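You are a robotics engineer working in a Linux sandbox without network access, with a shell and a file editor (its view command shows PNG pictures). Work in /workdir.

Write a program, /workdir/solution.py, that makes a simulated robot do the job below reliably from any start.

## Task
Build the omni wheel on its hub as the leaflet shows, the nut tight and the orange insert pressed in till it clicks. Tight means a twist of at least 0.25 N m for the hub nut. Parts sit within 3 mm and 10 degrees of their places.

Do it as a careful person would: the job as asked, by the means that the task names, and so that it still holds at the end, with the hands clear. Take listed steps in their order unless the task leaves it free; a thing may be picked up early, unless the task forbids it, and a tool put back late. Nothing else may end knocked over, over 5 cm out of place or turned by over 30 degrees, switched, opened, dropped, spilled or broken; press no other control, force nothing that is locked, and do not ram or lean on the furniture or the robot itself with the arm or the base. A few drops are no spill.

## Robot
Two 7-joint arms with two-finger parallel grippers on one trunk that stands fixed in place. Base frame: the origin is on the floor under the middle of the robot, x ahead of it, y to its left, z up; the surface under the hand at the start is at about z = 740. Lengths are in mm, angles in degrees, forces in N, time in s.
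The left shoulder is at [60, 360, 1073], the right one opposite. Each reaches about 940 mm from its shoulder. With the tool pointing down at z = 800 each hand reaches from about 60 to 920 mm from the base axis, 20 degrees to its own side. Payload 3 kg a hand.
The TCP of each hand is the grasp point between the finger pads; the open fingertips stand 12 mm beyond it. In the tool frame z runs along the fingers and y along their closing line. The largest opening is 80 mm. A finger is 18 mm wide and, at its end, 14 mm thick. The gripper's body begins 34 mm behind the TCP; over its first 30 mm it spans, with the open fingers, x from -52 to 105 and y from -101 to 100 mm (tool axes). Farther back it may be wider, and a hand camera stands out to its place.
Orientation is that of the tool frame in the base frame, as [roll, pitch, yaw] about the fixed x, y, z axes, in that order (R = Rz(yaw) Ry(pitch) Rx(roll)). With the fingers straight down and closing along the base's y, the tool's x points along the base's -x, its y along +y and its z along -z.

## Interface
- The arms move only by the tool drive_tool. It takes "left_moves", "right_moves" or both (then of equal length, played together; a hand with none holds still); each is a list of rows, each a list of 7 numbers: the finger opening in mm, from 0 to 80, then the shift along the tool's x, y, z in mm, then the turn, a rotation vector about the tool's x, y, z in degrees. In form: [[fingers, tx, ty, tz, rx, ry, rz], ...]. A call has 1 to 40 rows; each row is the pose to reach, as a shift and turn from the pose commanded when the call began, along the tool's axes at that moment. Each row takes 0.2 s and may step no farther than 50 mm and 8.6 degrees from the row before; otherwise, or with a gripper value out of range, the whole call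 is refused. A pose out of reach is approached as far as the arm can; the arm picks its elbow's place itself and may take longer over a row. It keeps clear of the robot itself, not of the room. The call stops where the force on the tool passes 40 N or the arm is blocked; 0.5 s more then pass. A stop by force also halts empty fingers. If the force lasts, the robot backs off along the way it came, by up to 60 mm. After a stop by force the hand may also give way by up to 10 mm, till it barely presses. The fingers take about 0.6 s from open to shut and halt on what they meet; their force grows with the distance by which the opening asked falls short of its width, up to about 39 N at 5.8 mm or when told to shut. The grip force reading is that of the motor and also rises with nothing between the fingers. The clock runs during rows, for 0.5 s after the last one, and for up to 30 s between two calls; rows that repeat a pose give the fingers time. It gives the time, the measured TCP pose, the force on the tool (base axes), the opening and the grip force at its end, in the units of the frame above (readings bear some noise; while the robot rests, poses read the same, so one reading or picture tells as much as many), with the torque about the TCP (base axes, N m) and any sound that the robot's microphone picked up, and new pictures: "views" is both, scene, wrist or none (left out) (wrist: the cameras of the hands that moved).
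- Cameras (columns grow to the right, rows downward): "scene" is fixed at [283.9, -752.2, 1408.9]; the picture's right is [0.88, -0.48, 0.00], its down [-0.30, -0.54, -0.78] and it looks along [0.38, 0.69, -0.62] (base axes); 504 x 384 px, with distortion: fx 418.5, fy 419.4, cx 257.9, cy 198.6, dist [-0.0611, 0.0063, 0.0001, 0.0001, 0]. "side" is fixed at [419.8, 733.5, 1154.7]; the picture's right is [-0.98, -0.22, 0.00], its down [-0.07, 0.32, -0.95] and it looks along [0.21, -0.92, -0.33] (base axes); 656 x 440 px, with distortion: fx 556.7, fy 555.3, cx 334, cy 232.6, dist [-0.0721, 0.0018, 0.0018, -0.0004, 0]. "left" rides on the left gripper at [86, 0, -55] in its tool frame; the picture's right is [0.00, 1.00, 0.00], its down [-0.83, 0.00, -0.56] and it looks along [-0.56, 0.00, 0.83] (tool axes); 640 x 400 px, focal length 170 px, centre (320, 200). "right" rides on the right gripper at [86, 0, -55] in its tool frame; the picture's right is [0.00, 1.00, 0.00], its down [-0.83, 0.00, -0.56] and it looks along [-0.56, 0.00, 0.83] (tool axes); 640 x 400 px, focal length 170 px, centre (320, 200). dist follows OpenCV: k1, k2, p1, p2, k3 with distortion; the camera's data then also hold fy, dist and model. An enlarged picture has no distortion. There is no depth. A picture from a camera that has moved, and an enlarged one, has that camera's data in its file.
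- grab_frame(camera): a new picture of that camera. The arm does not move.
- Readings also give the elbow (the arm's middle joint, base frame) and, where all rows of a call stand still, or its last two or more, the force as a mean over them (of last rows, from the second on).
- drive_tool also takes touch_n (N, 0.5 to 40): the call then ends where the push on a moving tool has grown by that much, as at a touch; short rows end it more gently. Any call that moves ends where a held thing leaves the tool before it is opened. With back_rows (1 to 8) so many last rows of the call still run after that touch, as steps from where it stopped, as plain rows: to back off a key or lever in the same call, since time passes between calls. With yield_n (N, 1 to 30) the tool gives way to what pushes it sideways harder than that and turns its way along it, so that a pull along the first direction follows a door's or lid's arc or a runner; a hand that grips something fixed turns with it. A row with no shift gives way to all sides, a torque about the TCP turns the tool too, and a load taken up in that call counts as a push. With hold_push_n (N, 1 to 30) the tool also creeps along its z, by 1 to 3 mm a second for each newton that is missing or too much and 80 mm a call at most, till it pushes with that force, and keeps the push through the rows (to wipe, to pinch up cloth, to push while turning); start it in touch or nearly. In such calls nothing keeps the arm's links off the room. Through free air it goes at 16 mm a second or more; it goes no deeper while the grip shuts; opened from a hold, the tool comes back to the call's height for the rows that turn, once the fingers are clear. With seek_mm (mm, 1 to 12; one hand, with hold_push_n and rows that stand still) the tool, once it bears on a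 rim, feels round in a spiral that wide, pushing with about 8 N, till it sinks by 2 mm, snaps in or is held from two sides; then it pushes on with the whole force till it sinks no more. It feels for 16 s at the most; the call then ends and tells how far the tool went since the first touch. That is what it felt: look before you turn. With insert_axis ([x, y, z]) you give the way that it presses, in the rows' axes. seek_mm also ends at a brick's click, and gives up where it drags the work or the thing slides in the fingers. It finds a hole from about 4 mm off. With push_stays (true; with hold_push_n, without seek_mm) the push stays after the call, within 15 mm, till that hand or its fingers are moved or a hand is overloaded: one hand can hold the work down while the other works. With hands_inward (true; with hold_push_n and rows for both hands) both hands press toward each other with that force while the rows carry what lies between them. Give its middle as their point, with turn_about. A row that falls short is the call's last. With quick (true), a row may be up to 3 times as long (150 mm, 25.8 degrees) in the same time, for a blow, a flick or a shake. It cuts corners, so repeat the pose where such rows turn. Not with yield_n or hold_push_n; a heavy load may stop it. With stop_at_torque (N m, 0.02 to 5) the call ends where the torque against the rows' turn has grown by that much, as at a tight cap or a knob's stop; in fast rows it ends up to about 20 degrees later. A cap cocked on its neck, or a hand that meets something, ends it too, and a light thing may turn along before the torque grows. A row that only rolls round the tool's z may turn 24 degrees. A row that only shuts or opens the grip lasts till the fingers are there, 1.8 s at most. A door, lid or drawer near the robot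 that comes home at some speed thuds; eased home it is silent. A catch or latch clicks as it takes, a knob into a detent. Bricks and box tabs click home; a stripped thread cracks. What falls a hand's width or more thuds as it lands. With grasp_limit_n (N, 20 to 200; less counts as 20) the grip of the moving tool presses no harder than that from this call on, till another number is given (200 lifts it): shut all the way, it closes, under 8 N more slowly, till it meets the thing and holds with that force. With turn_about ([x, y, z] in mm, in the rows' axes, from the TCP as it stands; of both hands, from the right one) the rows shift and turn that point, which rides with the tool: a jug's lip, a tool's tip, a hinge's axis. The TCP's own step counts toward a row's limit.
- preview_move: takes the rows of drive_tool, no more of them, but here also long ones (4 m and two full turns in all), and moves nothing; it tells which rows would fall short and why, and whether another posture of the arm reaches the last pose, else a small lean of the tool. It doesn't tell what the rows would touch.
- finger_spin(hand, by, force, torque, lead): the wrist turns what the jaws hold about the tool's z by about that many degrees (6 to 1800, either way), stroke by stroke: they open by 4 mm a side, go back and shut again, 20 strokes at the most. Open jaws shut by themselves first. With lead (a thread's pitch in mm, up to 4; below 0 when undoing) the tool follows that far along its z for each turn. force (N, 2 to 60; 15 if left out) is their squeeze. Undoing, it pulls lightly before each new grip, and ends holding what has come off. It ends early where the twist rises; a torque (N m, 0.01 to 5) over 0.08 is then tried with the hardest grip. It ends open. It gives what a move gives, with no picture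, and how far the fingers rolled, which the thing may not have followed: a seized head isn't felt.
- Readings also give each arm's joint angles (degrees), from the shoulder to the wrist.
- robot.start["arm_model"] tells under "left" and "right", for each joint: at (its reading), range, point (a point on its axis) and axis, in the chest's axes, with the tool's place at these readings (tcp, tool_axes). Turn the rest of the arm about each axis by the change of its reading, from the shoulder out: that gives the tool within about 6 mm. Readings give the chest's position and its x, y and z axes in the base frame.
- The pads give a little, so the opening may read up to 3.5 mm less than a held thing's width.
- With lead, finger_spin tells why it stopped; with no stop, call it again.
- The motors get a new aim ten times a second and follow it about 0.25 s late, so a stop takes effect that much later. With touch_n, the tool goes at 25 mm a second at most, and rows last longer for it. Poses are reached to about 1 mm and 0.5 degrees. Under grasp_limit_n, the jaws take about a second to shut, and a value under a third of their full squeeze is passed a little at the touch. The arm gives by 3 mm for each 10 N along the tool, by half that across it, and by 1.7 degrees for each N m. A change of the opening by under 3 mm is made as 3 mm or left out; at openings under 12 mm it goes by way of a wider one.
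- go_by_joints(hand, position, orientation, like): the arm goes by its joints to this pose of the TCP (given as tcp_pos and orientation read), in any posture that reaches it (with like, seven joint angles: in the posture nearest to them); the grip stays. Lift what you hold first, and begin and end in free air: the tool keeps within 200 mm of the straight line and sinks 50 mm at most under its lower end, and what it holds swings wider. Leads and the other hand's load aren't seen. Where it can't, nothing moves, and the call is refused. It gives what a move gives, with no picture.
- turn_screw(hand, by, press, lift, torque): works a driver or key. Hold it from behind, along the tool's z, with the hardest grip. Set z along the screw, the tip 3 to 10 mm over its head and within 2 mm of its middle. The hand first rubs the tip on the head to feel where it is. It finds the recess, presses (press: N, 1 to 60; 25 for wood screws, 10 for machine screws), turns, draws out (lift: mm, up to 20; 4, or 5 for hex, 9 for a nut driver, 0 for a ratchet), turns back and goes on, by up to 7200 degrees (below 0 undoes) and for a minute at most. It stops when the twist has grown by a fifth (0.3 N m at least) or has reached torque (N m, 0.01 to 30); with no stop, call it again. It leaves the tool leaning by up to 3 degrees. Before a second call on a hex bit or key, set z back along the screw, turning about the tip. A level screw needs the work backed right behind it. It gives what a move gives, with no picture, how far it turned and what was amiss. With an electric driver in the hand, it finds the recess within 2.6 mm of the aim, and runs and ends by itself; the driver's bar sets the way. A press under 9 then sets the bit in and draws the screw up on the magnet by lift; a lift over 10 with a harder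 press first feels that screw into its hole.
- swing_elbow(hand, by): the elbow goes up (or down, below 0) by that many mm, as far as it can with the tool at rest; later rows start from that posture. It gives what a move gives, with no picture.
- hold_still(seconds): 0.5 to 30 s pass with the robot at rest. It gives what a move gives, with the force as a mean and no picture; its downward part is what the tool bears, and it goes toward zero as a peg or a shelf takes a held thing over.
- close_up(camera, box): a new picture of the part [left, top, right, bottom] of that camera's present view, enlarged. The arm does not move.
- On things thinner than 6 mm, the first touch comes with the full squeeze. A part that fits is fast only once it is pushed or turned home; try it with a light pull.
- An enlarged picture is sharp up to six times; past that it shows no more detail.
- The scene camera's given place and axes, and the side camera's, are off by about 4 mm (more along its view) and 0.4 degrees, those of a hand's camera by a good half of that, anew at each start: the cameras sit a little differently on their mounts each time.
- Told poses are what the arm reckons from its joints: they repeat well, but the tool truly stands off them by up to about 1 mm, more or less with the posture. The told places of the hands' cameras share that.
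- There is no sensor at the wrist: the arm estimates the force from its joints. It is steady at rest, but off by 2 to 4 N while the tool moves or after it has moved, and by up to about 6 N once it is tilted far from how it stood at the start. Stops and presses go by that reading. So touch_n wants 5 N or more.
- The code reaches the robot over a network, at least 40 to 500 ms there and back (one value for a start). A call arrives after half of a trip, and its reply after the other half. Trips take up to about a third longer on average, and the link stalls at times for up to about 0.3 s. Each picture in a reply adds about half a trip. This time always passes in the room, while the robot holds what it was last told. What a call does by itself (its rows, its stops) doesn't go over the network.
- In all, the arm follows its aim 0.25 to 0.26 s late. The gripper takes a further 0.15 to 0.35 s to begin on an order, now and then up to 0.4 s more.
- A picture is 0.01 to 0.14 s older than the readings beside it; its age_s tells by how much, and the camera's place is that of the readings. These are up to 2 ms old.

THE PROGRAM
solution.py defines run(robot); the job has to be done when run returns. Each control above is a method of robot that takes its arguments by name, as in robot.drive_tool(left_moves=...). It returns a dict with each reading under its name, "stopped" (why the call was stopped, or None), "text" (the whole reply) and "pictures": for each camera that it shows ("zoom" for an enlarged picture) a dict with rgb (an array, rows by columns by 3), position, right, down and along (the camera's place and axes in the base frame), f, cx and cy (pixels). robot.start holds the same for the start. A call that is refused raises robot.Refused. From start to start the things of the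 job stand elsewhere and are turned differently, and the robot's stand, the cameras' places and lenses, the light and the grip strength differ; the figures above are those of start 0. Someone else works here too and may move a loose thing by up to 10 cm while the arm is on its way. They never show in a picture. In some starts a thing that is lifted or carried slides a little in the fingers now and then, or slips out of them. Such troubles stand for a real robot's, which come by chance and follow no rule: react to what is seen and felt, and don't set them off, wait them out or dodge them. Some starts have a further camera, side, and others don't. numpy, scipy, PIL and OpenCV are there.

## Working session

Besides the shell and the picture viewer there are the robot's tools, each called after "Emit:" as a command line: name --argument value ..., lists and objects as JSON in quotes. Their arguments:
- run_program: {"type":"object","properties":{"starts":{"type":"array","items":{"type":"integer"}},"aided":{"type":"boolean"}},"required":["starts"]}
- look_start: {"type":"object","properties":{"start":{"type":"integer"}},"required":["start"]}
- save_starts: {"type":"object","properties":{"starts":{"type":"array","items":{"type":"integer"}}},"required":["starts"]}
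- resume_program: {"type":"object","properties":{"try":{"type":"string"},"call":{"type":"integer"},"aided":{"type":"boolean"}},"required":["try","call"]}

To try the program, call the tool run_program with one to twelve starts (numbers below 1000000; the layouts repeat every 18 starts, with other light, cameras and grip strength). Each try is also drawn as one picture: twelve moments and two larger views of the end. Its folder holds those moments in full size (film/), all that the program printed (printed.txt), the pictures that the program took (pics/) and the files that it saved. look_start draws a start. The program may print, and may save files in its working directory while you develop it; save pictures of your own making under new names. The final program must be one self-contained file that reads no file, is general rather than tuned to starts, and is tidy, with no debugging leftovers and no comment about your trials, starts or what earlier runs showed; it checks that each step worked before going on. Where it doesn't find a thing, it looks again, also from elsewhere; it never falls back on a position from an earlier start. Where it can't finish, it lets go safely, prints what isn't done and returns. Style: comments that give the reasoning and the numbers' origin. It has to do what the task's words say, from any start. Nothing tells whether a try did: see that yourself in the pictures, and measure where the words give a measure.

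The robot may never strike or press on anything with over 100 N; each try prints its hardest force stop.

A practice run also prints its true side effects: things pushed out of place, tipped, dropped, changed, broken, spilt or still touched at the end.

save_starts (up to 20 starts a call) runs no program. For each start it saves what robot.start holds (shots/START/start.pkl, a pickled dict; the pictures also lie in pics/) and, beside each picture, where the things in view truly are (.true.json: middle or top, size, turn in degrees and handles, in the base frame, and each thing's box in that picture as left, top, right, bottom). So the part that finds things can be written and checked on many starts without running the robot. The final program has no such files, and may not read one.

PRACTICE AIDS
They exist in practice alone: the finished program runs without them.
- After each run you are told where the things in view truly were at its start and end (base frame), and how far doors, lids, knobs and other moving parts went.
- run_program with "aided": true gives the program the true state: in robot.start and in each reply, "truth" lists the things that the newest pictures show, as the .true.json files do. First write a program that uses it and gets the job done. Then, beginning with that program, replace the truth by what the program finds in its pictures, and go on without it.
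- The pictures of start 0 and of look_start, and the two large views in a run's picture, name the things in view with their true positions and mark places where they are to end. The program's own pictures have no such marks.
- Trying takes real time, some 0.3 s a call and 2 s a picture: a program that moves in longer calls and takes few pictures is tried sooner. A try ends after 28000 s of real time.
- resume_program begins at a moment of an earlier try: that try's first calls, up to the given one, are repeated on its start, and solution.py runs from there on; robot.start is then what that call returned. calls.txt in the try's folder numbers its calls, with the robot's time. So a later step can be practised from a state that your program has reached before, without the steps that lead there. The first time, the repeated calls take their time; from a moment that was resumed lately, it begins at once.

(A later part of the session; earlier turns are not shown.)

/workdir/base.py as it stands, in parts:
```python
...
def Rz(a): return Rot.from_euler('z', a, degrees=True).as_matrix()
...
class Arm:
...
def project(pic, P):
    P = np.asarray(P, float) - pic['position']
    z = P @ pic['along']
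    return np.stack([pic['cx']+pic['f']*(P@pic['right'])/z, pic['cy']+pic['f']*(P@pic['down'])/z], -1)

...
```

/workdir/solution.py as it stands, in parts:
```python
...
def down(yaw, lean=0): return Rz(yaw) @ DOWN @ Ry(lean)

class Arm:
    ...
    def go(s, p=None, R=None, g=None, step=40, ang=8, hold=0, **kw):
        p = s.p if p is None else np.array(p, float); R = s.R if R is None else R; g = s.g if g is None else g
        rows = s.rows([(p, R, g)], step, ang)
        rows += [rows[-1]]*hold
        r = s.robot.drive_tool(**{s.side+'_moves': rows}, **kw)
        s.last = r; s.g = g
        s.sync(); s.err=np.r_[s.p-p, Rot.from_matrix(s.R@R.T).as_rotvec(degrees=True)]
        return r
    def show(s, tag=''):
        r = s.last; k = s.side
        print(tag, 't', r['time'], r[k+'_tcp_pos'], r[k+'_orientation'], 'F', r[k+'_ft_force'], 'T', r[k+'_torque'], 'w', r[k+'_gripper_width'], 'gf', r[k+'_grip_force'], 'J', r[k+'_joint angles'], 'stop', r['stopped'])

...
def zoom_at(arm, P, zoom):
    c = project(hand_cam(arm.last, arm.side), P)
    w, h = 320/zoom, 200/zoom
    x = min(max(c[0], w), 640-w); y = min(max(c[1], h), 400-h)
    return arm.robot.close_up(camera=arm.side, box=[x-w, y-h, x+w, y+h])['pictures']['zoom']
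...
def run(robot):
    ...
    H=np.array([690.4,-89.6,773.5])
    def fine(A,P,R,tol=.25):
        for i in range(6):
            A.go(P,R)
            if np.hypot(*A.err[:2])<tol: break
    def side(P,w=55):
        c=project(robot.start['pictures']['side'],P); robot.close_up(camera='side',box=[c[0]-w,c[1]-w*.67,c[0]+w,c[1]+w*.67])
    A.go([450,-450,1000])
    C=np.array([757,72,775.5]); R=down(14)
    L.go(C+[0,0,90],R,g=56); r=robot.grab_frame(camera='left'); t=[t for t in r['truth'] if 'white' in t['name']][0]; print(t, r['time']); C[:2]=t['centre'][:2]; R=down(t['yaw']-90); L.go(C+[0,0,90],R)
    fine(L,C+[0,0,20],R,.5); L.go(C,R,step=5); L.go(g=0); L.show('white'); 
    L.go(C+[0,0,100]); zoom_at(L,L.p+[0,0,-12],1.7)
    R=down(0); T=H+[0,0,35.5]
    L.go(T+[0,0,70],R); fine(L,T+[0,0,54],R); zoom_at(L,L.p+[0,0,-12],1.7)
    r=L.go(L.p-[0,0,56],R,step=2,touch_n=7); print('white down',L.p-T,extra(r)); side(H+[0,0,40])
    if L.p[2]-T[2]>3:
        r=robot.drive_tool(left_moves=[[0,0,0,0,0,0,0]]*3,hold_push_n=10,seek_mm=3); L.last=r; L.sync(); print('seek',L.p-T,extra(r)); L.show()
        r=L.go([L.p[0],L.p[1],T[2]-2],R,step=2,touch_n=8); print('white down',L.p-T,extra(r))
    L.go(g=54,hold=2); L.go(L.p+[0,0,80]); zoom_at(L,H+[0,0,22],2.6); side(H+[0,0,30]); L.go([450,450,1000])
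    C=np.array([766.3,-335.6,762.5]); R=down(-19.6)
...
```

```bash
cd /workdir && cat tools.py && cat meas.py && cat mont.py && ls runs runs/009* runs/008*/pics
```

```text
import json, numpy as np, cv2, glob
from PIL import Image
def load(f):
    c=json.load(open(f.replace('.png','.json')))
    p={k:(np.array(v) if isinstance(v,list) else v) for k,v in c.items()}
    p['rgb']=np.array(Image.open(f).convert('RGB')); return p
def ray(c,u,v): 
    d=c['along']+c['right']*(u-c['cx'])/c['f']+c['down']*(v-c['cy'])/c['f']; return d/np.linalg.norm(d)
def onplane(c,u,v,z):
    d=ray(c,u,v); return c['position']+d*(z-c['position'][2])/d[2]
def tri(obs):
    A=np.zeros((3,3)); b=np.zeros(3)
    for c,u,v in obs:
        d=ray(c,u,v); M=np.eye(3)-np.outer(d,d); A+=M; b+=M@c['position']
    return np.linalg.solve(A,b)
def project(pic, P):
    P = np.asarray(P, float) - pic['position']
    z = P @ pic['along']
    return np.stack([pic['cx']+pic['f']*(P@pic['right'])/z, pic['cy']+pic['f']*(P@pic['down'])/z], -1)
def rect(c,cx,cy,z,half,res,grid=10):
    n=int(2*half/res); t=(np.arange(n)+.5)*res-half
    X,Y=np.meshgrid(cx+t,cy-t)
    uv=project(c,np.stack([X,Y,np.full_like(X,z)],-1)).astype(np.float32)-0.5
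    im=cv2.remap(c['rgb'],uv[...,0],uv[...,1],cv2.INTER_CUBIC)
    if grid:
        ov=im.copy()
        for g in np.arange(-(half//grid)*grid,half,grid):
            k=int((g+half)/res); cv2.line(ov,(k,0),(k,n),(255,255,0),1); cv2.line(ov,(0,k),(n,k),(255,255,0),1)
        im=cv2.addWeighted(im,.75,ov,.25,0)
    return im
def save(f,im): Image.fromarray(im).save(f)
# offline metrology: bundle adjustment of shape + hand-eye from edge matches
from tools import *
from scipy.spatial.transform import Rotation as Rot
from scipy.optimize import least_squares
from scipy.ndimage import map_coordinates, gaussian_filter1d
def fix(c,he):
    M=np.c_[c['right'],c['down'],c['along']]; U,_,Vt=np.linalg.svd(M); M=U@Vt
    M2=M@Rot.from_rotvec(he[3:],degrees=True).as_matrix()
    return dict(c,position=c['position']+M@he[:3],right=M2[:,0],down=M2[:,1],along=M2[:,2])
def star(R,h,rk,ri,hi):
    """ccw outline samples: pts, outward normals, segment ids"""
    xo=np.sqrt(R*R-h*h); P=[];N=[];ID=[]
    segs=[((xo,-h),(rk,-h),14,1),((rk,-h),(ri,-hi),10,2),((ri,-hi),(ri,hi),10,3),((ri,hi),(rk,h),10,2),((rk,h),(xo,h),14,1)]
    for a,b,n,i in segs:
        a=np.array(a);b=np.array(b);t=np.linspace(.1,.9,n)[:,None]; d=(b-a)/np.linalg.norm(b-a)
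        P+=list(a+(b-a)*t);N+=[[d[1],-d[0]]]*n;ID+=[i]*n
    a0=np.arcsin(h/R)
    for a in np.linspace(a0+.02,np.pi/3-a0-.02,20): P.append([R*np.cos(a),R*np.sin(a)]);N.append([np.cos(a),np.sin(a)]);ID.append(0)
    P=np.array(P);N=np.array(N);o=[];m=[]
    for k in range(6):
        r=Rot.from_euler('z',60*k,degrees=True).as_matrix()[:2,:2];o.append(P@r.T);m.append(N@r.T)
    return np.vstack(o),np.vstack(m),np.tile(ID,6)
def match(F,uv,n,w,signed=True):
    ks=np.arange(-w-2,w+2.01,.5); t=np.c_[-n[:,1],n[:,0]]
    prof=0
    for s in (-1,0,1):
        q=uv[:,None]+ks[None,:,None]*n[:,None]+s*t[:,None]-.5
        prof=prof+map_coordinates(F,[q[...,1],q[...,0]],order=1,mode='nearest')/3
    g=-gaussian_filter1d(prof,1.6,axis=1,order=1)*2
    if not signed: g=abs(g)
    k=g[:,4:-4].argmax(1)+4; i=np.arange(len(k)); a,b,c=g[i,k-1],g[i,k],g[i,k+1]
    off=ks[k]+.5*np.clip(.5*(a-c)/(a-2*b+c-1e-9),-1,1)
    ok=(b>=a)&(b>=c)&(uv>4).all(1)&(uv[:,0]<F.shape[1]-4)&(uv[:,1]<F.shape[0]-4)
    return off,b*ok
def solve(pics,model,x,free,feat,thr,ws=(14,8,4,3,2),prior=None,signed=True,draw=None):
    x=dict(x)
    for w in ws:
        M=[]
        for c in pics:
            cc,P,N,sel=model(x,c,None)
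            uv=project(cc,P); n=project(cc,P+.01*N[0])-uv; tt=project(cc,P+.01*N[1])-uv
            nn=np.c_[tt[:,1],-tt[:,0]]; nn/=np.linalg.norm(nn,axis=1)[:,None]; nn*=np.sign((nn*n).sum(1))[:,None]
            off,g=match(feat(c),uv,nn,w,signed); ok=g>thr
            M.append((c,sel,ok,(uv+off[:,None]*nn)[ok],nn[ok]))
        def res(v):
            y=dict(x,**dict(zip(free,v))); r=[]
            for c,sel,ok,q,nn in M:
                cc,P,_,_=model(y,c,sel); r.append(((project(cc,P)[ok]-q)*nn).sum(1))
            if prior: r.append([(y[k]-m)/s*.3 for k,(m,s) in prior.items()])
            return np.concatenate(r)
        s=least_squares(res,[x[k] for k in free],loss='cauchy',f_scale=max(.3,w/6)); x.update(zip(free,s.x))
    print('n',[m[2].sum() for m in M],'med',np.median(abs(s.fun)).round(3),{k:round(float(x[k]),3) for k in free})
    if draw:
        ims=[]
        for c,sel,ok,q,nn in M:
            cc,P,_,_=model(x,c,sel); im=c['rgb'].copy()
            for u,o in zip(project(cc,P),ok): cv2.circle(im,(int(u[0]),int(u[1])),1,(0,255,0) if o else (255,0,255),-1)
            ims.append(cv2.resize(im,(640,400)))
        while len(ims)%3: ims.append(ims[0]*0)
        save(draw,np.vstack([np.hstack(ims[i:i+3]) for i in range(0,len(ims),3)]))
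    return x
HE=['a','b','c','d','e','f']
def he(x): return np.array([x[k] for k in HE])
def starmodel(x,c,sel):
    cc=fix(c,he(x)); p,n,i=star(x['R'],x['h'],x['rk'],x['ri'],x['hi'])
    r=Rot.from_euler('z',x['yaw'],degrees=True).as_matrix()[:2,:2]
    notch=(i==1)&(abs(np.sqrt(np.maximum((p*p).sum(1)-x['h']**2,0))-51.7)<3.5)
    k=c.get('tag','')
    p=p@r.T+[x['x']+x.get('dx'+k,0),x['y']+x.get('dy'+k,0)];n=n@r.T
    if sel is None:
        facing=((cc['position'][:2]-p)*n).sum(1)>0; sel=(facing,~(notch&~facing))
    facing,keep=sel
    P=np.c_[p,x['z']+x.get('dz'+k,0)-facing*x['t']]; N=np.c_[n,0*n[:,0]]; T=np.c_[-n[:,1],n[:,0],0*n[:,0]]
    return cc,P[keep],(N[keep],T[keep]),sel
blue=lambda c:c['rgb'][...,2].astype(float)-c['rgb'][...,0]
red=lambda c:c['rgb'][...,0].astype(float)-c['rgb'][...,1]
def rollermodel(x,c,sel):
    cc=fix(c,he(x)); k=c.get('tag','')
    Rm=Rot.from_euler('yz',[x['pitch'+k],x['yaw'+k]],degrees=True).as_matrix(); C=np.array([x['x'+k],x['y'+k],x['z'+k]])
    e=Rm.T@(cc['position']-C); Lh=x['L']; r0=x['r0']; r1=x['r1']
    s=np.linspace(-.92,.92,25)*Lh; r=r0-(r0-r1)*(s/Lh)**2; dr=-2*(r0-r1)*s/Lh**2
    rho=np.hypot(e[1],e[2]); a0=np.arctan2(e[2],e[1]); cs=(r+dr*(e[0]-s))/rho
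    P=[];N=[];T=[];keep=[]
    for sg in (1,-1):
        a=a0+sg*np.arccos(np.clip(cs,-1,1)); P.append(np.c_[s,r*np.cos(a),r*np.sin(a)]); N.append(np.c_[-dr,np.cos(a),np.sin(a)]); keep.append(abs(cs)<1)
        T.append(np.cross(N[-1],P[-1]-e))
    a=np.linspace(0,2*np.pi,48,endpoint=False)
    for sg in (1,-1):
        p=np.c_[0*a+sg*Lh,r1*np.cos(a),r1*np.sin(a)]; ns=np.c_[0*a+sg*2*(r0-r1)/Lh,np.cos(a),np.sin(a)]
        side=((e-p)*ns).sum(1)>0; face=sg*e[0]>Lh
        P.append(p);N.append(ns+[sg,0,0]);T.append(np.c_[0*a,-np.sin(a),np.cos(a)]);keep.append(side!=face)
    if sel is None: sel=np.concatenate(keep)
    u=lambda v:v/np.linalg.norm(v,axis=1)[:,None]
    return cc,np.vstack(P)[sel]@Rm.T+C,(u(np.vstack(N)[sel])@Rm.T,u(np.vstack(T)[sel])@Rm.T),sel
def ringmodel(x,c,sel):
    cc=fix(c,he(x)); a=np.linspace(0,2*np.pi,72,endpoint=False)+.04
    n=np.c_[np.cos(a),np.sin(a),0*a]; P=n*x['r']+[x['x'],x['y'],x['z']]
    return cc,P,(n,np.c_[-n[:,1],n[:,0],0*a]),sel
def hexmodel(x,c,sel):
    cc=fix(c,he(x)); a=np.repeat(np.radians(x['yaw']+60*np.arange(6)),10); t=np.tile(np.linspace(-.48,.48,10),6)
    n=np.c_[np.cos(a),np.sin(a),0*a]; T=np.c_[-n[:,1],n[:,0],0*a]; P=(n+T*t[:,None])*x['r']+[x['x'],x['y'],x['z']]
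    return cc,P,(n,T),sel
def topmodel(x,c,sel):
    cc,P,N,sel=starmodel(dict(x,t=0),c,sel); return cc,P,N,sel
grey=lambda c:c['rgb'].astype(float).mean(2)
import sys
from PIL import Image, ImageDraw
out=sys.argv[1]; cols=int(sys.argv[2]); fs=sys.argv[3:]
ims=[Image.open(f).convert('RGB') for f in fs]
w=max(i.size[0] for i in ims); h=max(i.size[1] for i in ims)
M=Image.new('RGB',(w*cols,h*((len(ims)+cols-1)//cols)))
for i,im in enumerate(ims):
    ImageDraw.Draw(im).text((2,2),fs[i].split('/')[-1],fill=(255,255,0)); M.paste(im,((i%cols)*w,(i//cols)*h))
M.save(out)
runs:
002_start0
003_start0
004_start0
005_start0
006_start0
007_start0
008_start0
009_start0

runs/008_start0/pics:
000_left.json
000_left.png
000_right.json
000_right.png
000_scene.json
000_scene.png
000_side.json
000_side.png
008_zoom.json
008_zoom.png
015_zoom.json
015_zoom.png
018_zoom.json
018_zoom.png
024_zoom.json
024_zoom.png
025_zoom.json
025_zoom.png
036_zoom.json
036_zoom.png
043_zoom.json
043_zoom.png
046_zoom.json
046_zoom.png
047_zoom.json
047_zoom.png
055_zoom.json
055_zoom.png
064_zoom.json
064_zoom.png
066_zoom.json
066_zoom.png
069_zoom.json
069_zoom.png
070_zoom.json
070_zoom.png
073_zoom.json
073_zoom.png
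074_zoom.json
074_zoom.png
077_zoom.json
077_zoom.png
078_zoom.json
078_zoom.png
080_zoom.json
080_zoom.png

runs/009_start0:
calls.txt
film
film.png
pics
printed.txt
solution.py
```

View /workdir/start0/pics/000_scene.png

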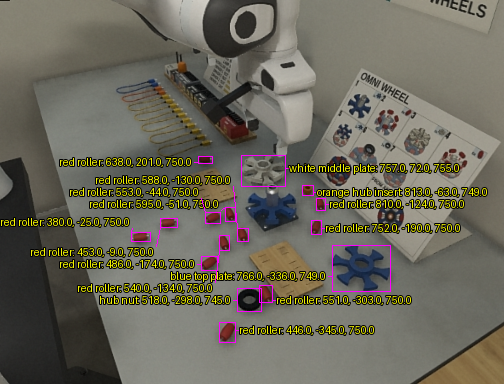

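```bash
cd /workdir && python - <<'E'
s=open('solution.py').read()
old=s[s.index("    C=np.array([757,72,775.5]); R=down(14)"):s.index("    L.go(C+[0,0,100]); zoom_at(L")]
new='''    def tr(A,name):
        r=robot.grab_frame(camera=A.side); t=[t for t in r['truth'] if name in t['name']]
        if not t: r=robot.grab_frame(camera='scene'); t=[t for t in r['truth'] if name in t['name']]
        print(A.p, t[0]['centre'], t[0]['yaw']); return t[0]
    C=np.array([757,72,775.5]); R=down(14)
    L.go(C+[0,0,90],R,g=56)
    for h in (60,40,25):
        L.go(C+[0,0,h],R); t=tr(L,'white'); C[:2]=t['centre'][:2]; R=down(t['yaw']-90)
    L.go(C+[0,0,25],R); fine(L,C+[0,0,20],R,.5); tr(L,'white'); L.go(C,R,step=5); tr(L,'white'); L.go(g=0); L.show('white')
'''
s=s.replace(old,new)
open('solution.py','w').write(s)
E
```

```text
(no output)
```

Emit:
run_program --starts '[0]' --aided true

```text
start 0: the program ran to its end; ended at 206 s after 104 calls; force stops 1, the hardest at 40 N; side effects: none; picture: runs/010_start0/film.png
truly, at the start (base frame, mm): white middle plate middle [757.0, 72.0, 755.0], turned 104.0 degrees; blue top plate middle [766.0, -336.0, 749.0], turned -170.0 degrees; red roller middle [810.0, -124.0, 750.0], turned 154.0 degrees; red roller middle [638.0, 201.0, 750.0], turned -120.0 degrees; red roller middle [486.0, -174.0, 750.0], turned 107.0 degrees; red roller middle [595.0, -51.0, 750.0], turned -11.0 degrees; red roller middle [553.0, -44.0, 750.0], turned -81.0 degrees; red roller middle [540.0, -134.0, 750.0], turned -12.0 degrees; red roller middle [380.0, -25.0, 750.0], turned 75.0 degrees; red roller middle [752.0, -190.0, 750.0], turned 132.0 degrees; red roller middle [453.0, -9.0, 750.0], turned 72.0 degrees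; red roller middle [551.0, -303.0, 750.0], turned -10.0 degrees; red roller middle [588.0, -130.0, 750.0], turned -15.0 degrees; red roller middle [446.0, -345.0, 750.0], turned -56.0 degrees; hub nut middle [518.0, -298.0, 745.0], turned -81.0 degrees; orange hub insert middle [813.0, -63.0, 749.0], turned -60.0 degrees
truly, at the end (base frame, mm): white middle plate middle [690.0, -89.0, 788.0], turned 91.0 degrees; blue top plate middle [690.0, -89.0, 804.0], turned -149.0 degrees; red roller middle [810.0, -124.0, 750.0], turned 154.0 degrees; red roller middle [638.0, 201.0, 750.0], turned -120.0 degrees; red roller middle [486.0, -174.0, 750.0], turned 107.0 degrees; red roller middle [595.0, -51.0, 750.0], turned -11.0 degrees; red roller middle [553.0, -44.0, 750.0], turned -81.0 degrees; red roller middle [540.0, -134.0, 750.0], turned -12.0 degrees; red roller middle [380.0, -25.0, 750.0], turned 75.0 degrees; red roller middle [752.0, -190.0, 750.0], turned 132.0 degrees; red roller middle [453.0, -9.0, 750.0], turned 72.0 degrees; red roller middle [550.0, -303.0, 750.0], turned -11.0 degrees; red roller middle [588.0, -130.0, 750.0], turned -15.0 degrees; red roller middle [446.0, -345.0, 750.0], turned -56.0 degrees; hub nut middle [690.0, -90.0, 818.0], turned -95.0 degrees; orange hub insert middle [813.0, -63.0, 749.0], turned -60.0 degrees
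dth: 71.1
right_grip_force: 0.0
right_joint angles: [17.6, 41.8, 6.3, 94.9, -6.2, 43.1, 5.3]
right_elbow: [315.9, -269.0, 1254.1]
chest position: [0.1, 0.1, 1073.0]
chest axes: [[1.0, 0.0, 0.0], [0.0, 1.0, 0.0], [0.0, 0.0, 1.0]]
fingers rolled: 393.0
strokes: 5
stopped: the twist at the wrist rose to the torque asked for
ins t 180.7 [812.3, -63.1, 773.3] [-179.7, 5.5, 179.5] F [4.2, 2.9, 12.6] T [-0.24, 1.46, -0.22] w 0.0 gf 30.0 J [21.6, 73.7, 0.8, 44.9, -3.7, 56.6, 24.2] stop None
ins down [ 0.  -0.4  0.1] {'stopped': "stopped in row 11 (right hand): the force on the tool changed by as much as was asked; the commanded pose now lies on the row's line, as far along as the tool got", 'time': 191.5, 'stopped in row 11 (right hand)': "the force on the tool changed by as much as was asked; the commanded pose now lies on the row's line, as far along as the tool got"}
ins press 10 [-0.2 -0.4  0.1] [-0.8, 0.8, 0.2] {'stopped': "stopped in row 7 (right hand): the force on the tool changed by as much as was asked; the commanded pose now lies on the row's line, as far along as the tool got", 'time': 193.5, 'stopped in row 7 (right hand)': "the force on the tool changed by as much as was asked; the commanded pose now lies on the row's line, as far along as the tool got"}
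ins press 15 [0.3 0.  0.1] [-1.3, -0.5, 1.5] {'stopped': "stopped in row 9 (right hand): the force on the tool changed by as much as was asked; the commanded pose now lies on the row's line, as far along as the tool got", 'time': 196.1, 'stopped in row 9 (right hand)': "the force on the tool changed by as much as was asked; the commanded pose now lies on the row's line, as far along as the tool got"}
ins press 20 [0.2 0.  0.1] [-0.7, -1.3, 0.4] {'stopped': "stopped in row 12 (right hand): the force on the tool changed by as much as was asked; the commanded pose now lies on the row's line, as far along as the tool got", 'time': 199.2, 'stopped in row 12 (right hand)': "the force on the tool changed by as much as was asked; the commanded pose now lies on the row's line, as far along as the tool got"}
ins press 25 [-0.1  0.4 -0.2] [-1.4, -0.8, 2.1] {'stopped': "stopped in row 14 (right hand): the force on the tool changed by as much as was asked; the commanded pose now lies on the row's line, as far along as the tool got", 'time': 202.7, 'stopped in row 14 (right hand)': "the force on the tool changed by as much as was asked; the commanded pose now lies on the row's line, as far along as the tool got"}
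```

```bash
cd /workdir && cut -c1-420 runs/010_start0/printed.txt | head -70; ls runs/010_start0/pics/*zoom.png
```

```text
[757.2  71.4 835.2] [757.0, 72.0, 755.0] 104.0
[757.2  72.3 815.8] [757.0, 72.0, 755.0] 104.0
[757.4  71.8 800.6] [757.0, 72.0, 755.0] 104.0
[757.3  72.1 795.6] [757.0, 72.0, 755.0] 104.0
[756.4  72.5 775.3] [757.0, 72.0, 755.0] 104.0
white t 18.2 [756.5, 72.5, 775.6] [-179.9, 0.0, -165.7] F [-0.4, 0.8, 1.2] T [-0.06, 0.03, 0.1] w 41.2 gf 39.1 J [20.3, 60.1, 3.1, 68.9, -3.3, 51.1, 38.3] stop None
white down [ 0.2 -0.3 -0.5] {'stopped': None, 'time': 28.5}
top t 43.6 [766.6, -334.7, 762.0] [180.0, 0.0, 160.6] F [0.5, -0.5, 1.7] T [-0.02, 0.03, -0.05] w 50.7 gf 38.3 J [5.2, 52.6, -3.8, 85.5, 4.4, 42.0, 19.0] stop None
top down [-0.5 -0.2 -0.7] {'stopped': None, 'time': 55.7}
nut t 65.6 [518.1, -297.5, 753.5] [-180.0, -0.1, -180.0] F [-1.2, -0.9, 2.3] T [0.05, -0.11, 0.07] w 46.9 gf 39.0 J [8.7, 26.4, -0.7, 141.6, 1.5, 12.0, 6.7] stop None
nut down [ 0.4 -0.5  3.4] {'stopped': "stopped in row 9 (right hand): the force on the tool changed by as much as was asked; the commanded pose now lies on the row's line, as far along as the tool got", 'time': 76.4, 'stopped in row 9 (right hand)': "the force on the tool changed by as much as was asked; the commanded pose now lies on the row's line, as far along as the tool got"}
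spin [ 0.5 -0.9  0.2] {'stopped': None, 'time': 130.7, 'fingers rolled': 720.0, 'strokes': 6}
 t 130.7 [690.9, -90.5, 827.7] [179.9, 0.2, 179.5] F [0.9, 0.7, 0.1] T [-0.16, 0.09, 0.08] w 71.2 gf 0.1 J [21.2, 41.7, 2.2, 94.5, -2.1, 43.7, 24.9] stop None
[{'name': 'hub nut', 'centre': [690.0, -90.0, 820.0], 'size': [48.0, 48.0, 11.0], 'yaw': -82.0, 'tilt': 0, 'foot_top_z': [814.0, 825.0]}]
spin [-0.1 -1.1 -1.2] {'stopped': 'the twist at the wrist rose to the torque asked for', 'time': 171.8, 'fingers rolled': 393.0, 'strokes': 5}
 t 171.8 [690.3, -90.7, 826.3] [180.0, 0.5, -158.5] F [-0.6, 0.2, -0.1] T [-0.08, -0.08, 0.02] w 71.1 gf 0.0 J [17.6, 41.8, 6.3, 94.9, -6.2, 43.1, 5.3] stop the twist at the wrist rose to the torque asked for
[{'name': 'hub nut', 'centre': [690.0, -90.0, 818.0], 'size': [48.0, 48.0, 11.0], 'yaw': -96.0, 'tilt': 0, 'foot_top_z': [813.0, 824.0]}]
force: [-0.49, 0.31, -0.1]
right_torque: [-0.08, -0.08, 0.02]
right_gripper_width: 71.1
right_grip_force: 0.0
right_joint angles: [17.6, 41.8, 6.3, 94.9, -6.2, 43.1, 5.3]
right_elbow: [315.9, -269.0, 1254.1]
chest position: [0.1, 0.1, 1073.0]
chest axes: [[1.0, 0.0, 0.0], [0.0, 1.0, 0.0], [0.0, 0.0, 1.0]]
fingers rolled: 393.0
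strokes: 5
stopped: the twist at the wrist rose to the torque asked for
ins t 180.7 [812.3, -63.1, 773.3] [-179.7, 5.5, 179.5] F [4.2, 2.9, 12.6] T [-0.24, 1.46, -0.22] w 0.0 gf 30.0 J [21.6, 73.7, 0.8, 44.9, -3.7, 56.6, 24.2] stop None
ins down [ 0.  -0.4  0.1] {'stopped': "stopped in row 11 (right hand): the force on the tool changed by as much as was asked; the commanded pose now lies on the row's line, as far along as the tool got", 'time': 191.5, 'stopped in row 11 (right hand)': "the force on the tool changed by as much as was asked; the commanded pose now lies on the row's line, as far along as the tool got"}
ins press 10 [-0.2 -0.4  0.1] [-0.8, 0.8, 0.2] {'stopped': "stopped in row 7 (right hand): the force on the tool changed by as much as was asked; the commanded pose now lies on the row's line, as far along as the tool got", 'time': 193.5, 'stopped in row 7 (right hand)': "the force on the tool changed by as much as was asked; the commanded pose now lies on the row's line, as far along as the tool got"}
ins press 15 [0.3 0.  0.1] [-1.3, -0.5, 1.5] {'stopped': "stopped in row 9 (right hand): the force on the tool changed by as much as was asked; the commanded pose now lies on the row's line, as far along as the tool got", 'time': 196.1, 'stopped in row 9 (right hand)': "the force on the tool changed by as much as was asked; the commanded pose now lies on the row's line, as far along as the tool got"}
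ins press 20 [0.2 0.  0.1] [-0.7, -1.3, 0.4] {'stopped': "stopped in row 12 (right hand): the force on the tool changed by as much as was asked; the commanded pose now lies on the row's line, as far along as the tool got", 'time': 199.2, 'stopped in row 12 (right hand)': "the force on the tool changed by as much as was asked; the commanded pose now lies on the row's line, as far along as the tool got"}
ins press 25 [-0.1  0.4 -0.2] [-1.4, -0.8, 2.1] {'stopped': "stopped in row 14 (right hand): the force on the tool changed by as much as was asked; the commanded pose now lies on the row's line, as far along as the tool got", 'time': 202.7, 'stopped in row 14 (right hand)': "the force on the tool changed by as much as was asked; the commanded pose now lies on the row's line, as far along as the tool got"}
runs/010_start0/pics/024_zoom.png
runs/010_start0/pics/028_zoom.png
runs/010_start0/pics/031_zoom.png
runs/010_start0/pics/034_zoom.png
runs/010_start0/pics/035_zoom.png
runs/010_start0/pics/044_zoom.png
runs/010_start0/pics/055_zoom.png
runs/010_start0/pics/058_zoom.png
runs/010_start0/pics/059_zoom.png
runs/010_start0/pics/067_zoom.png
runs/010_start0/pics/076_zoom.png
runs/010_start0/pics/078_zoom.png
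runs/010_start0/pics/081_zoom.png
runs/010_start0/pics/085_zoom.png
runs/010_start0/pics/088_zoom.png
runs/010_start0/pics/097_zoom.png
runs/010_start0/pics/105_zoom.png
runs/010_start0/pics/107_zoom.png
runs/010_start0/pics/110_zoom.png
runs/010_start0/pics/112_zoom.png
runs/010_start0/pics/114_zoom.png
runs/010_start0/pics/116_zoom.png
runs/010_start0/pics/120_zoom.png
runs/010_start0/pics/121_zoom.png
```

```bash
cd /workdir && python mont.py w/m.png 3 runs/010_start0/pics/{035,059,078,081,085,088}_zoom.png && grep -n "" runs/010_start0/calls.txt | sed -n 80,100p | cut -c1-250
```

```text
80:80 180.7 s drive_tool
81:81 182.1 s drive_tool
82:82 182.1 s close_up
83:83 183.6 s drive_tool
84:84 184.5 s drive_tool
85:85 185.3 s drive_tool
86:86 186.1 s drive_tool
87:87 186.9 s drive_tool
88:88 187.7 s drive_tool
89:89 188.4 s drive_tool
90:90 188.5 s close_up
91:91 191.5 s drive_tool
92:92 191.5 s close_up
93:93 193.5 s drive_tool
94:94 193.6 s close_up
95:95 196.1 s drive_tool
96:96 196.1 s close_up
97:97 199.2 s drive_tool
98:98 199.2 s close_up
99:99 202.7 s drive_tool
100:100 202.7 s close_up
```

View /workdir/w/m.png

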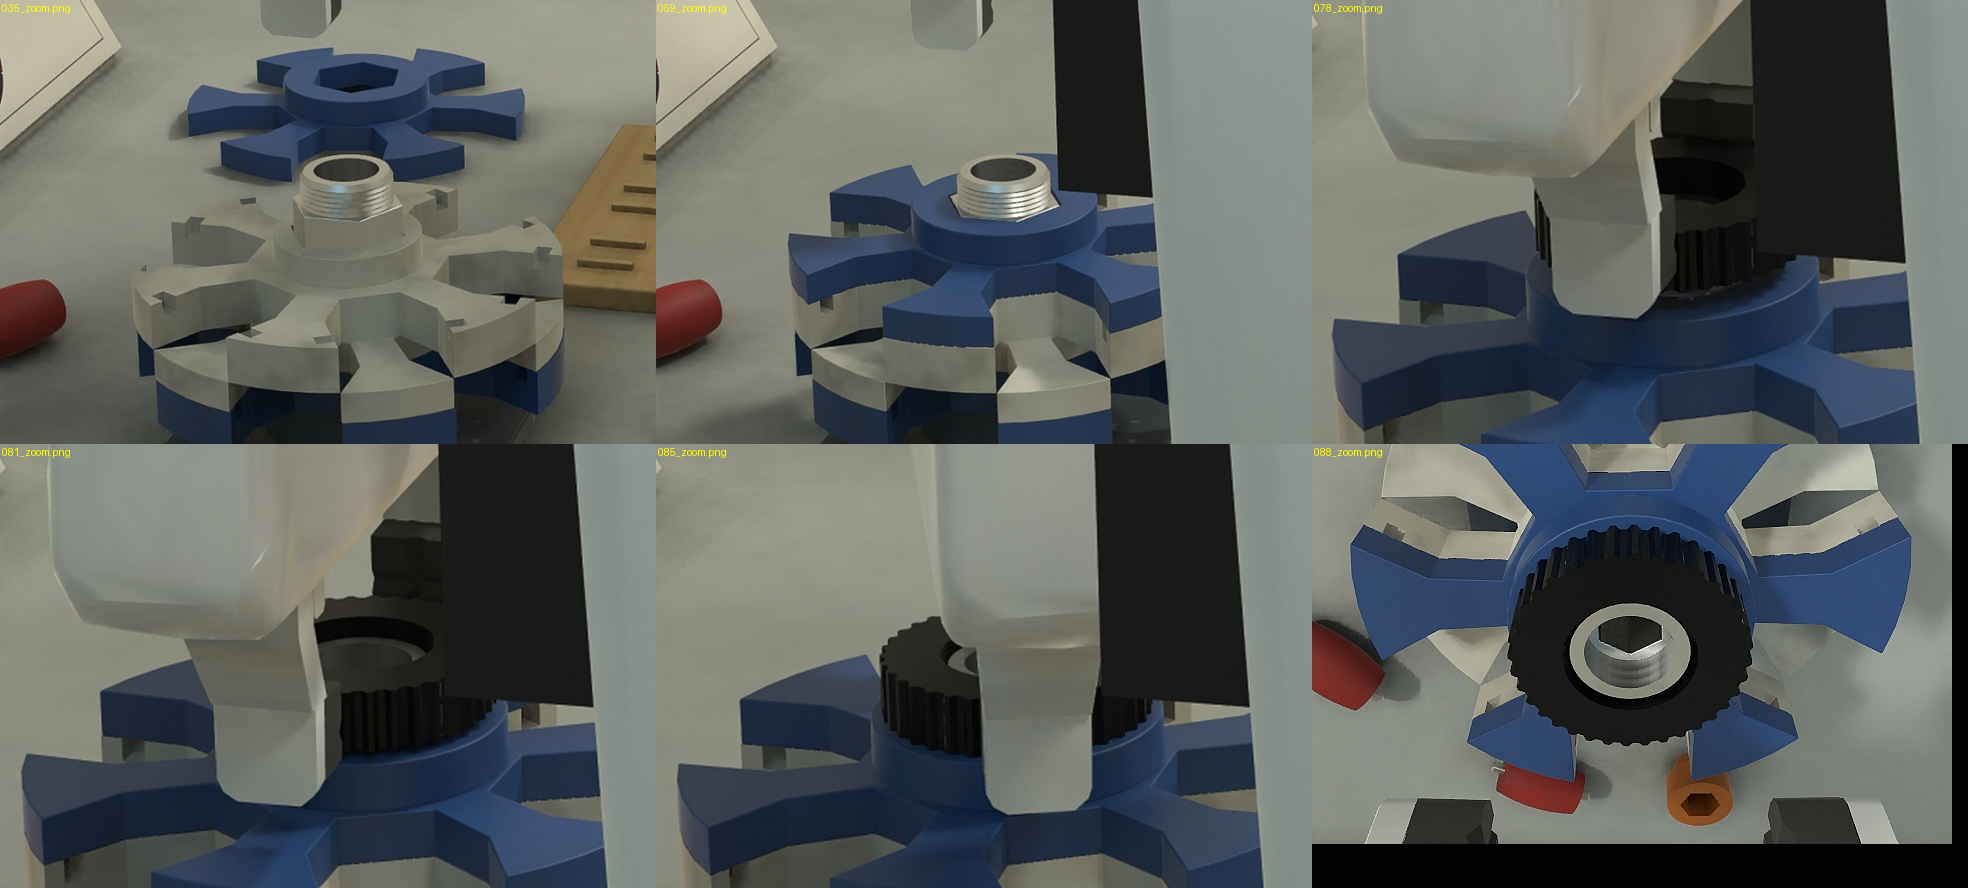

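View /workdir/runs/010_start0/film.png

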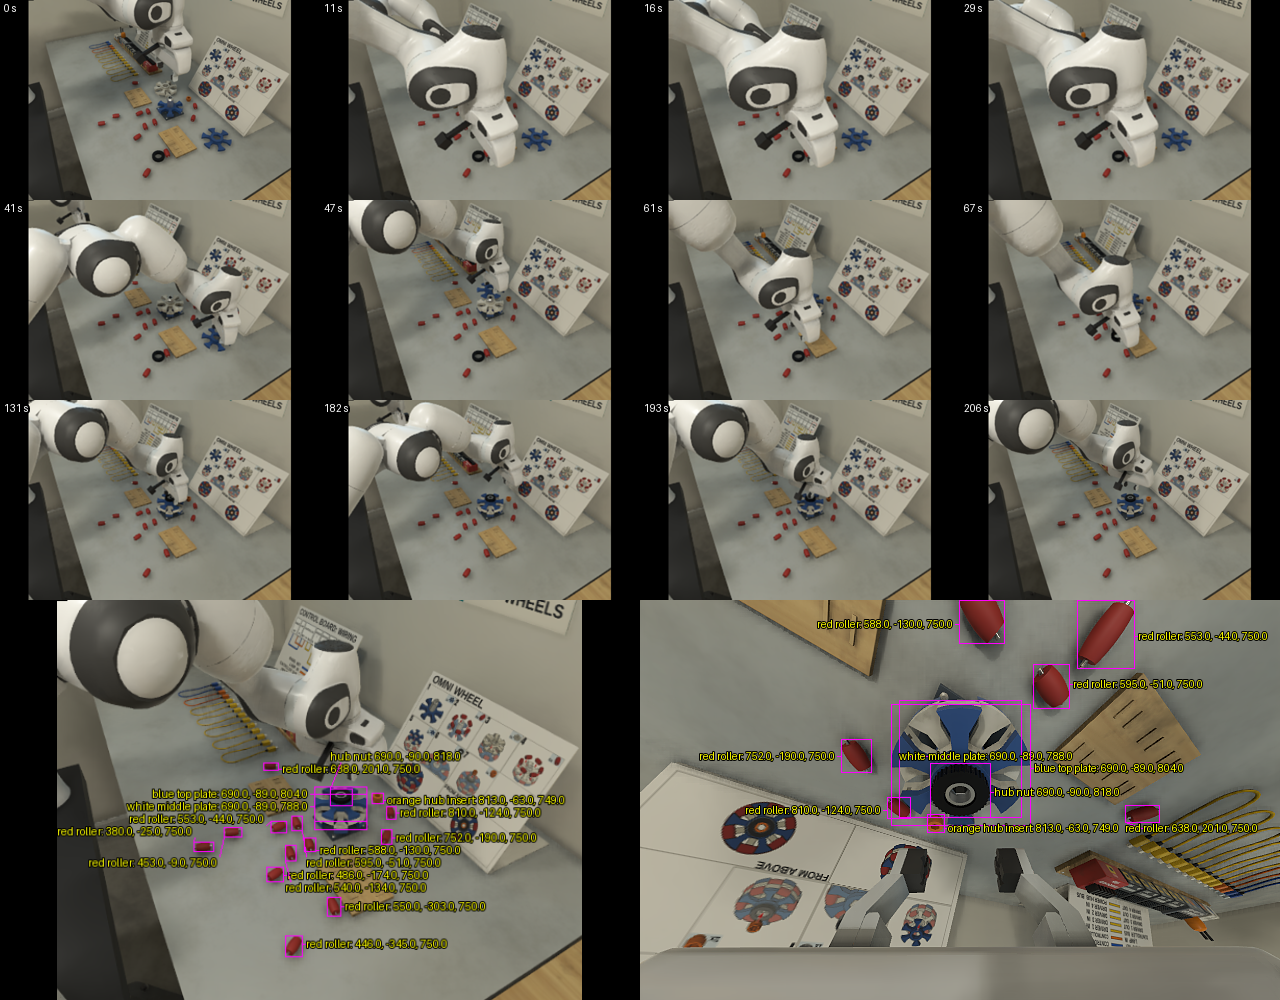

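```bash
cd /workdir && sed -n 66,79p runs/010_start0/calls.txt; cp base.py solution.py; cat >> solution.py <<'E'
np.set_printoptions(precision=2, suppress=True, linewidth=150)
def extra(r): return {k:v for k,v in r.items() if not k.startswith(('left_','right_','chest','text','pictures','truth','stopped in')) and 'joints allow' not in k}
def run(robot):
    A = Arm(robot,'right')
    H=np.array([690.4,-89.6,773.5])
    SIDE=dict(position=np.array([419.8, 733.5, 1154.7]),right=np.array([-0.98, -0.22, 0.00]),down=np.array([-0.07, 0.32, -0.95]),along=np.array([0.21, -0.92, -0.33]),f=556,cx=334,cy=232.6)
    def fine(A,P,R,tol=.25):
        for i in range(6):
            A.go(P,R)
            if np.hypot(*A.err[:2])<tol: break
    def side(P,w=55):
        c=project(SIDE,P); r=robot.close_up(camera='side',box=[c[0]-w,c[1]-w*.67,c[0]+w,c[1]+w*.67]); print([t for t in r['truth'] if 'insert' in t['name']])
    A.go([A.p[0],A.p[1],880],down(0),g=40)
    C=np.array([813.5,-63.2,765]); R=down(-33,-4)
    A.go(C+[0,0,110],R); fine(A,C+[0,0,25],R,.5); A.go(C,R,step=5,touch_n=8); A.go(g=0); A.show('ins'); A.go(C+[0,0,110]); zoom_at(A,A.p+[0,0,-8],5)
    R=Rz(30)@R; T=H+[0,0,66]
    A.go(T+[0,0,40],R); fine(A,T+[0,0,14],R); zoom_at(A,A.p+[0,0,-20],3); side(H+[0,0,55],35)
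    r=A.go(A.p-[0,0,18],R,step=1.5,touch_n=6); print('ins down',A.p-T,extra(r)); side(H+[0,0,55],35)
    for f in (10,15,20,25):
        r=A.go(A.p-[0,0,16],R,step=1,touch_n=f); print('ins press',f,A.p-T,r['right_ft_force'],extra(r)); side(H+[0,0,55],35)
        if 'click' in r['text']: print(r['text'][-500:]); break
    A.go(g=40,hold=2); A.go(A.p+[0,0,50]); zoom_at(A,H+[0,0,45],4); side(H+[0,0,55],35)
E
```

```text
66 76.5 s close_up
67 130.7 s finger_spin
68 130.8 s close_up
69 130.9 s grab_frame
70 171.8 s finger_spin
71 171.9 s close_up
72 172.0 s grab_frame
73 173.3 s drive_tool
74 173.4 s close_up
75 174.9 s drive_tool
76 176.3 s drive_tool
77 177.2 s drive_tool
78 177.9 s drive_tool
79 179.6 s drive_tool
```

Emit:
resume_program --try "010_start0" --call 73 --aided true

```text
start 0: the program ran to its end; ended at 207 s after 31 calls; force stops 0; side effects: none; picture: runs/011_start0/film.png
truly, at the start (base frame, mm): white middle plate middle [757.0, 72.0, 755.0], turned 104.0 degrees; blue top plate middle [766.0, -336.0, 749.0], turned -170.0 degrees; red roller middle [810.0, -124.0, 750.0], turned 154.0 degrees; red roller middle [638.0, 201.0, 750.0], turned -120.0 degrees; red roller middle [486.0, -174.0, 750.0], turned 107.0 degrees; red roller middle [595.0, -51.0, 750.0], turned -11.0 degrees; red roller middle [553.0, -44.0, 750.0], turned -81.0 degrees; red roller middle [540.0, -134.0, 750.0], turned -12.0 degrees; red roller middle [380.0, -25.0, 750.0], turned 75.0 degrees; red roller middle [752.0, -190.0, 750.0], turned 132.0 degrees; red roller middle [453.0, -9.0, 750.0], turned 72.0 degrees; red roller middle [551.0, -303.0, 750.0], turned -10.0 degrees; red roller middle [588.0, -130.0, 750.0], turned -15.0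 degrees; red roller middle [446.0, -345.0, 750.0], turned -56.0 degrees; hub nut middle [518.0, -298.0, 745.0], turned -81.0 degrees; orange hub insert middle [813.0, -63.0, 749.0], turned -60.0 degrees
truly, at the end (base frame, mm): white middle plate middle [690.0, -90.0, 788.0], turned 90.0 degrees; blue top plate middle [690.0, -90.0, 804.0], turned -150.0 degrees; red roller middle [810.0, -124.0, 750.0], turned 154.0 degrees; red roller middle [638.0, 201.0, 750.0], turned -120.0 degrees; red roller middle [486.0, -174.0, 750.0], turned 107.0 degrees; red roller middle [595.0, -51.0, 750.0], turned -11.0 degrees; red roller middle [553.0, -44.0, 750.0], turned -81.0 degrees; red roller middle [540.0, -134.0, 750.0], turned -12.0 degrees; red roller middle [380.0, -25.0, 750.0], turned 75.0 degrees; red roller middle [752.0, -190.0, 750.0], turned 132.0 degrees; red roller middle [453.0, -9.0, 750.0], turned 72.0 degrees; red roller middle [550.0, -303.0, 750.0], turned -11.0 degrees; red roller middle [588.0, -130.0, 750.0], turned -15.0 degrees; red roller middle [446.0, -345.0, 750.0], turned -56.0 degrees; hub nut middle [690.0, -90.0, 818.0], turned -96.0 degrees; orange hub insert middle [690.0, -92.0, 828.0], turned -28.0 degrees
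ins t 181.1 [811.5, -64.2, 765.3] [179.9, 3.7, 147.0] F [-1.3, -1.4, -0.1] T [0.1, -0.23, 0.06] w 23.6 gf 38.6 J [23.4, 83.9, -4.5, 26.5, 1.6, 67.5, 55.4] stop None
[{'name': 'orange hub insert', 'centre': [692.0, -89.0, 838.0], 'size': [25.0, 25.0, 19.0], 'yaw': -30.0, 'tilt': 0, 'foot_top_z': [828.0, 848.0]}]
ins down [1.2 0.3 7.6] {'stopped': "stopped in row 8 (right hand): the force on the tool changed by as much as was asked; the commanded pose now lies on the row's line, as far along as the tool got", 'time': 191.5}
[{'name': 'orange hub insert', 'centre': [693.0, -89.0, 832.0], 'size': [25.0, 25.0, 19.0], 'yaw': -30.0, 'tilt': 1, 'foot_top_z': [822.0, 841.0]}]
ins press 10 [ 1.2 -0.2  7.5] [0.2, -0.4, 1.1] {'stopped': "stopped in row 6 (right hand): the force on the tool changed by as much as was asked; the commanded pose now lies on the row's line, as far along as the tool got", 'time': 193.5}
[{'name': 'orange hub insert', 'centre': [693.0, -89.0, 832.0], 'size': [25.0, 25.0, 19.0], 'yaw': -30.0, 'tilt': 1, 'foot_top_z': [822.0, 841.0]}]
ins press 15 [0.1 1.1 7.4] [0.8, -1.1, 0.1] {'stopped': "stopped in row 10 (right hand): the force on the tool changed by as much as was asked; the commanded pose now lies on the row's line, as far along as the tool got", 'time': 196.2}
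[{'name': 'orange hub insert', 'centre': [692.0, -88.0, 832.0], 'size': [25.0, 25.0, 19.0], 'yaw': -29.0, 'tilt': 0, 'foot_top_z': [822.0, 841.0]}]
ins press 20 [-0.4  1.1  7.3] [0.0, -0.7, 0.7] {'stopped': "stopped in row 12 (right hand): the force on the tool changed by as much as was asked; the commanded pose now lies on the row's line, as far along as the tool got", 'time': 199.4}
[{'name': 'orange hub insert', 'centre': [691.0, -88.0, 831.0], 'size': [25.0, 25.0, 19.0], 'yaw': -29.0, 'tilt': 0, 'foot_top_z': [822.0, 841.0]}]
ins press 25 [-0.2  1.3  4.3] [0.7, -1.5, -0.6] {'stopped': "stopped in row 16 (right hand): the force on the tool changed by as much as was asked; the commanded pose now lies on the row's line, as far along as the tool got", 'time': 203.8}
[{'name': 'orange hub insert', 'centre': [691.0, -88.0, 831.0], 'size': [25.0, 25.0, 19.0], 'yaw': -29.0, 'tilt': 0, 'foot_top_z': [822.0, 841.0]}]
[{'name': 'orange hub insert', 'centre': [690.0, -92.0, 828.0], 'size': [25.0, 25.0, 19.0], 'yaw': -28.0, 'tilt': 16, 'foot_top_z': [815.0, 842.0]}]
```

```bash
cd /workdir && python - <<'E'
s=open('solution.py').read()
s=s.replace("A.go(g=0); A.show('ins');","A.go(g=0); A.show('ins'); off=A.R.T@(C-A.p); off[1]=0; print(off);")
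s=s.replace("R=Rz(30)@R; T=H+[0,0,66]","R=Rz(30)@R; T=H+[0,0,66]-R@off")
s=s.replace("for f in (10,15,20,25):","for f in (8,11,14,17,20,25):")
open('solution.py','w').write(s)
E
```

```text
(no output)
```

Emit:
resume_program --try "010_start0" --call 73 --aided true

```text
start 0: the program ran to its end; ended at 212 s after 35 calls; force stops 0; side effects: none; picture: runs/012_start0/film.png
truly, at the start (base frame, mm): white middle plate middle [757.0, 72.0, 755.0], turned 104.0 degrees; blue top plate middle [766.0, -336.0, 749.0], turned -170.0 degrees; red roller middle [810.0, -124.0, 750.0], turned 154.0 degrees; red roller middle [638.0, 201.0, 750.0], turned -120.0 degrees; red roller middle [486.0, -174.0, 750.0], turned 107.0 degrees; red roller middle [595.0, -51.0, 750.0], turned -11.0 degrees; red roller middle [553.0, -44.0, 750.0], turned -81.0 degrees; red roller middle [540.0, -134.0, 750.0], turned -12.0 degrees; red roller middle [380.0, -25.0, 750.0], turned 75.0 degrees; red roller middle [752.0, -190.0, 750.0], turned 132.0 degrees; red roller middle [453.0, -9.0, 750.0], turned 72.0 degrees; red roller middle [551.0, -303.0, 750.0], turned -10.0 degrees; red roller middle [588.0, -130.0, 750.0], turned -15.0 degrees; red roller middle [446.0, -345.0, 750.0], turned -56.0 degrees; hub nut middle [518.0, -298.0, 745.0], turned -81.0 degrees; orange hub insert middle [813.0, -63.0, 749.0], turned -60.0 degrees
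truly, at the end (base frame, mm): white middle plate middle [690.0, -89.0, 788.0], turned 90.0 degrees; blue top plate middle [690.0, -89.0, 804.0], turned -150.0 degrees; red roller middle [810.0, -124.0, 750.0], turned 154.0 degrees; red roller middle [638.0, 201.0, 750.0], turned -120.0 degrees; red roller middle [486.0, -174.0, 750.0], turned 107.0 degrees; red roller middle [595.0, -51.0, 750.0], turned -11.0 degrees; red roller middle [553.0, -44.0, 750.0], turned -81.0 degrees; red roller middle [540.0, -134.0, 750.0], turned -12.0 degrees; red roller middle [380.0, -25.0, 750.0], turned 75.0 degrees; red roller middle [752.0, -190.0, 750.0], turned 132.0 degrees; red roller middle [453.0, -9.0, 750.0], turned 72.0 degrees; red roller middle [550.0, -303.0, 750.0], turned -11.0 degrees; red roller middle [588.0, -130.0, 750.0], turned -15.0 degrees; red roller middle [446.0, -345.0, 750.0], turned -56.0 degrees; hub nut middle [690.0, -90.0, 818.0], turned -96.0 degrees; orange hub insert middle [690.0, -90.0, 825.0], turned -30.0 degrees
 [-0.08 -0.64  6.8 ] [-0.2, -0.6, 0.3] {'stopped': "stopped in row 6 (right hand): the force on the tool changed by as much as was asked; the commanded pose now lies on the row's line, as far along as the tool got", 'time': 193.8}
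[{'name': 'orange hub insert', 'centre': [690.0, -89.0, 831.0], 'size': [25.0, 25.0, 19.0], 'yaw': -31.0, 'tilt': 0, 'foot_top_z': [821.0, 840.0]}]
ins press 11 [-0.08 -0.54  6.8 ] [0.1, -0.8, 0.4] {'stopped': "stopped in row 7 (right hand): the force on the tool changed by as much as was asked; the commanded pose now lies on the row's line, as far along as the tool got", 'time': 196.0}
[{'name': 'orange hub insert', 'centre': [690.0, -89.0, 831.0], 'size': [25.0, 25.0, 19.0], 'yaw': -30.0, 'tilt': 0, 'foot_top_z': [821.0, 840.0]}]
ins press 14 [ 0.02 -0.44  6.9 ] [0.8, -0.5, 0.8] {'stopped': "stopped in row 9 (right hand): the force on the tool changed by as much as was asked; the commanded pose now lies on the row's line, as far along as the tool got", 'time': 198.4}
[{'name': 'orange hub insert', 'centre': [691.0, -89.0, 831.0], 'size': [25.0, 25.0, 19.0], 'yaw': -30.0, 'tilt': 0, 'foot_top_z': [821.0, 841.0]}]
ins press 17 [-0.48 -0.54  1.6 ] [-0.4, -0.9, 0.6] {'stopped': "stopped in row 15 (right hand): the force on the tool changed by as much as was asked; the commanded pose now lies on the row's line, as far along as the tool got", 'time': 202.0}
[{'name': 'orange hub insert', 'centre': [690.0, -89.0, 826.0], 'size': [25.0, 25.0, 19.0], 'yaw': -30.0, 'tilt': 0, 'foot_top_z': [816.0, 835.0]}]
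ins press 20 [-0.48 -0.64  0.3 ] [-0.9, -0.8, 0.3] {'stopped': "stopped in row 12 (right hand): the force on the tool changed by as much as was asked; the commanded pose now lies on the row's line, as far along as the tool got", 'time': 205.2, 'heard': 'snap'}
[{'name': 'orange hub insert', 'centre': [690.0, -90.0, 825.0], 'size': [25.0, 25.0, 19.0], 'yaw': -30.0, 'tilt': 0, 'foot_top_z': [815.0, 834.0]}]
ins press 25 [-0.18 -0.64 -0.2 ] [-1.7, -2.5, 0.8] {'stopped': "stopped in row 14 (right hand): the force on the tool changed by as much as was asked; the commanded pose now lies on the row's line, as far along as the tool got", 'time': 208.8}
[{'name': 'orange hub insert', 'centre': [690.0, -90.0, 825.0], 'size': [25.0, 25.0, 19.0], 'yaw': -30.0, 'tilt': 0, 'foot_top_z': [815.0, 834.0]}]
[{'name': 'orange hub insert', 'centre': [690.0, -90.0, 825.0], 'size': [25.0, 25.0, 19.0], 'yaw': -30.0, 'tilt': 0, 'foot_top_z': [815.0, 834.0]}]
```

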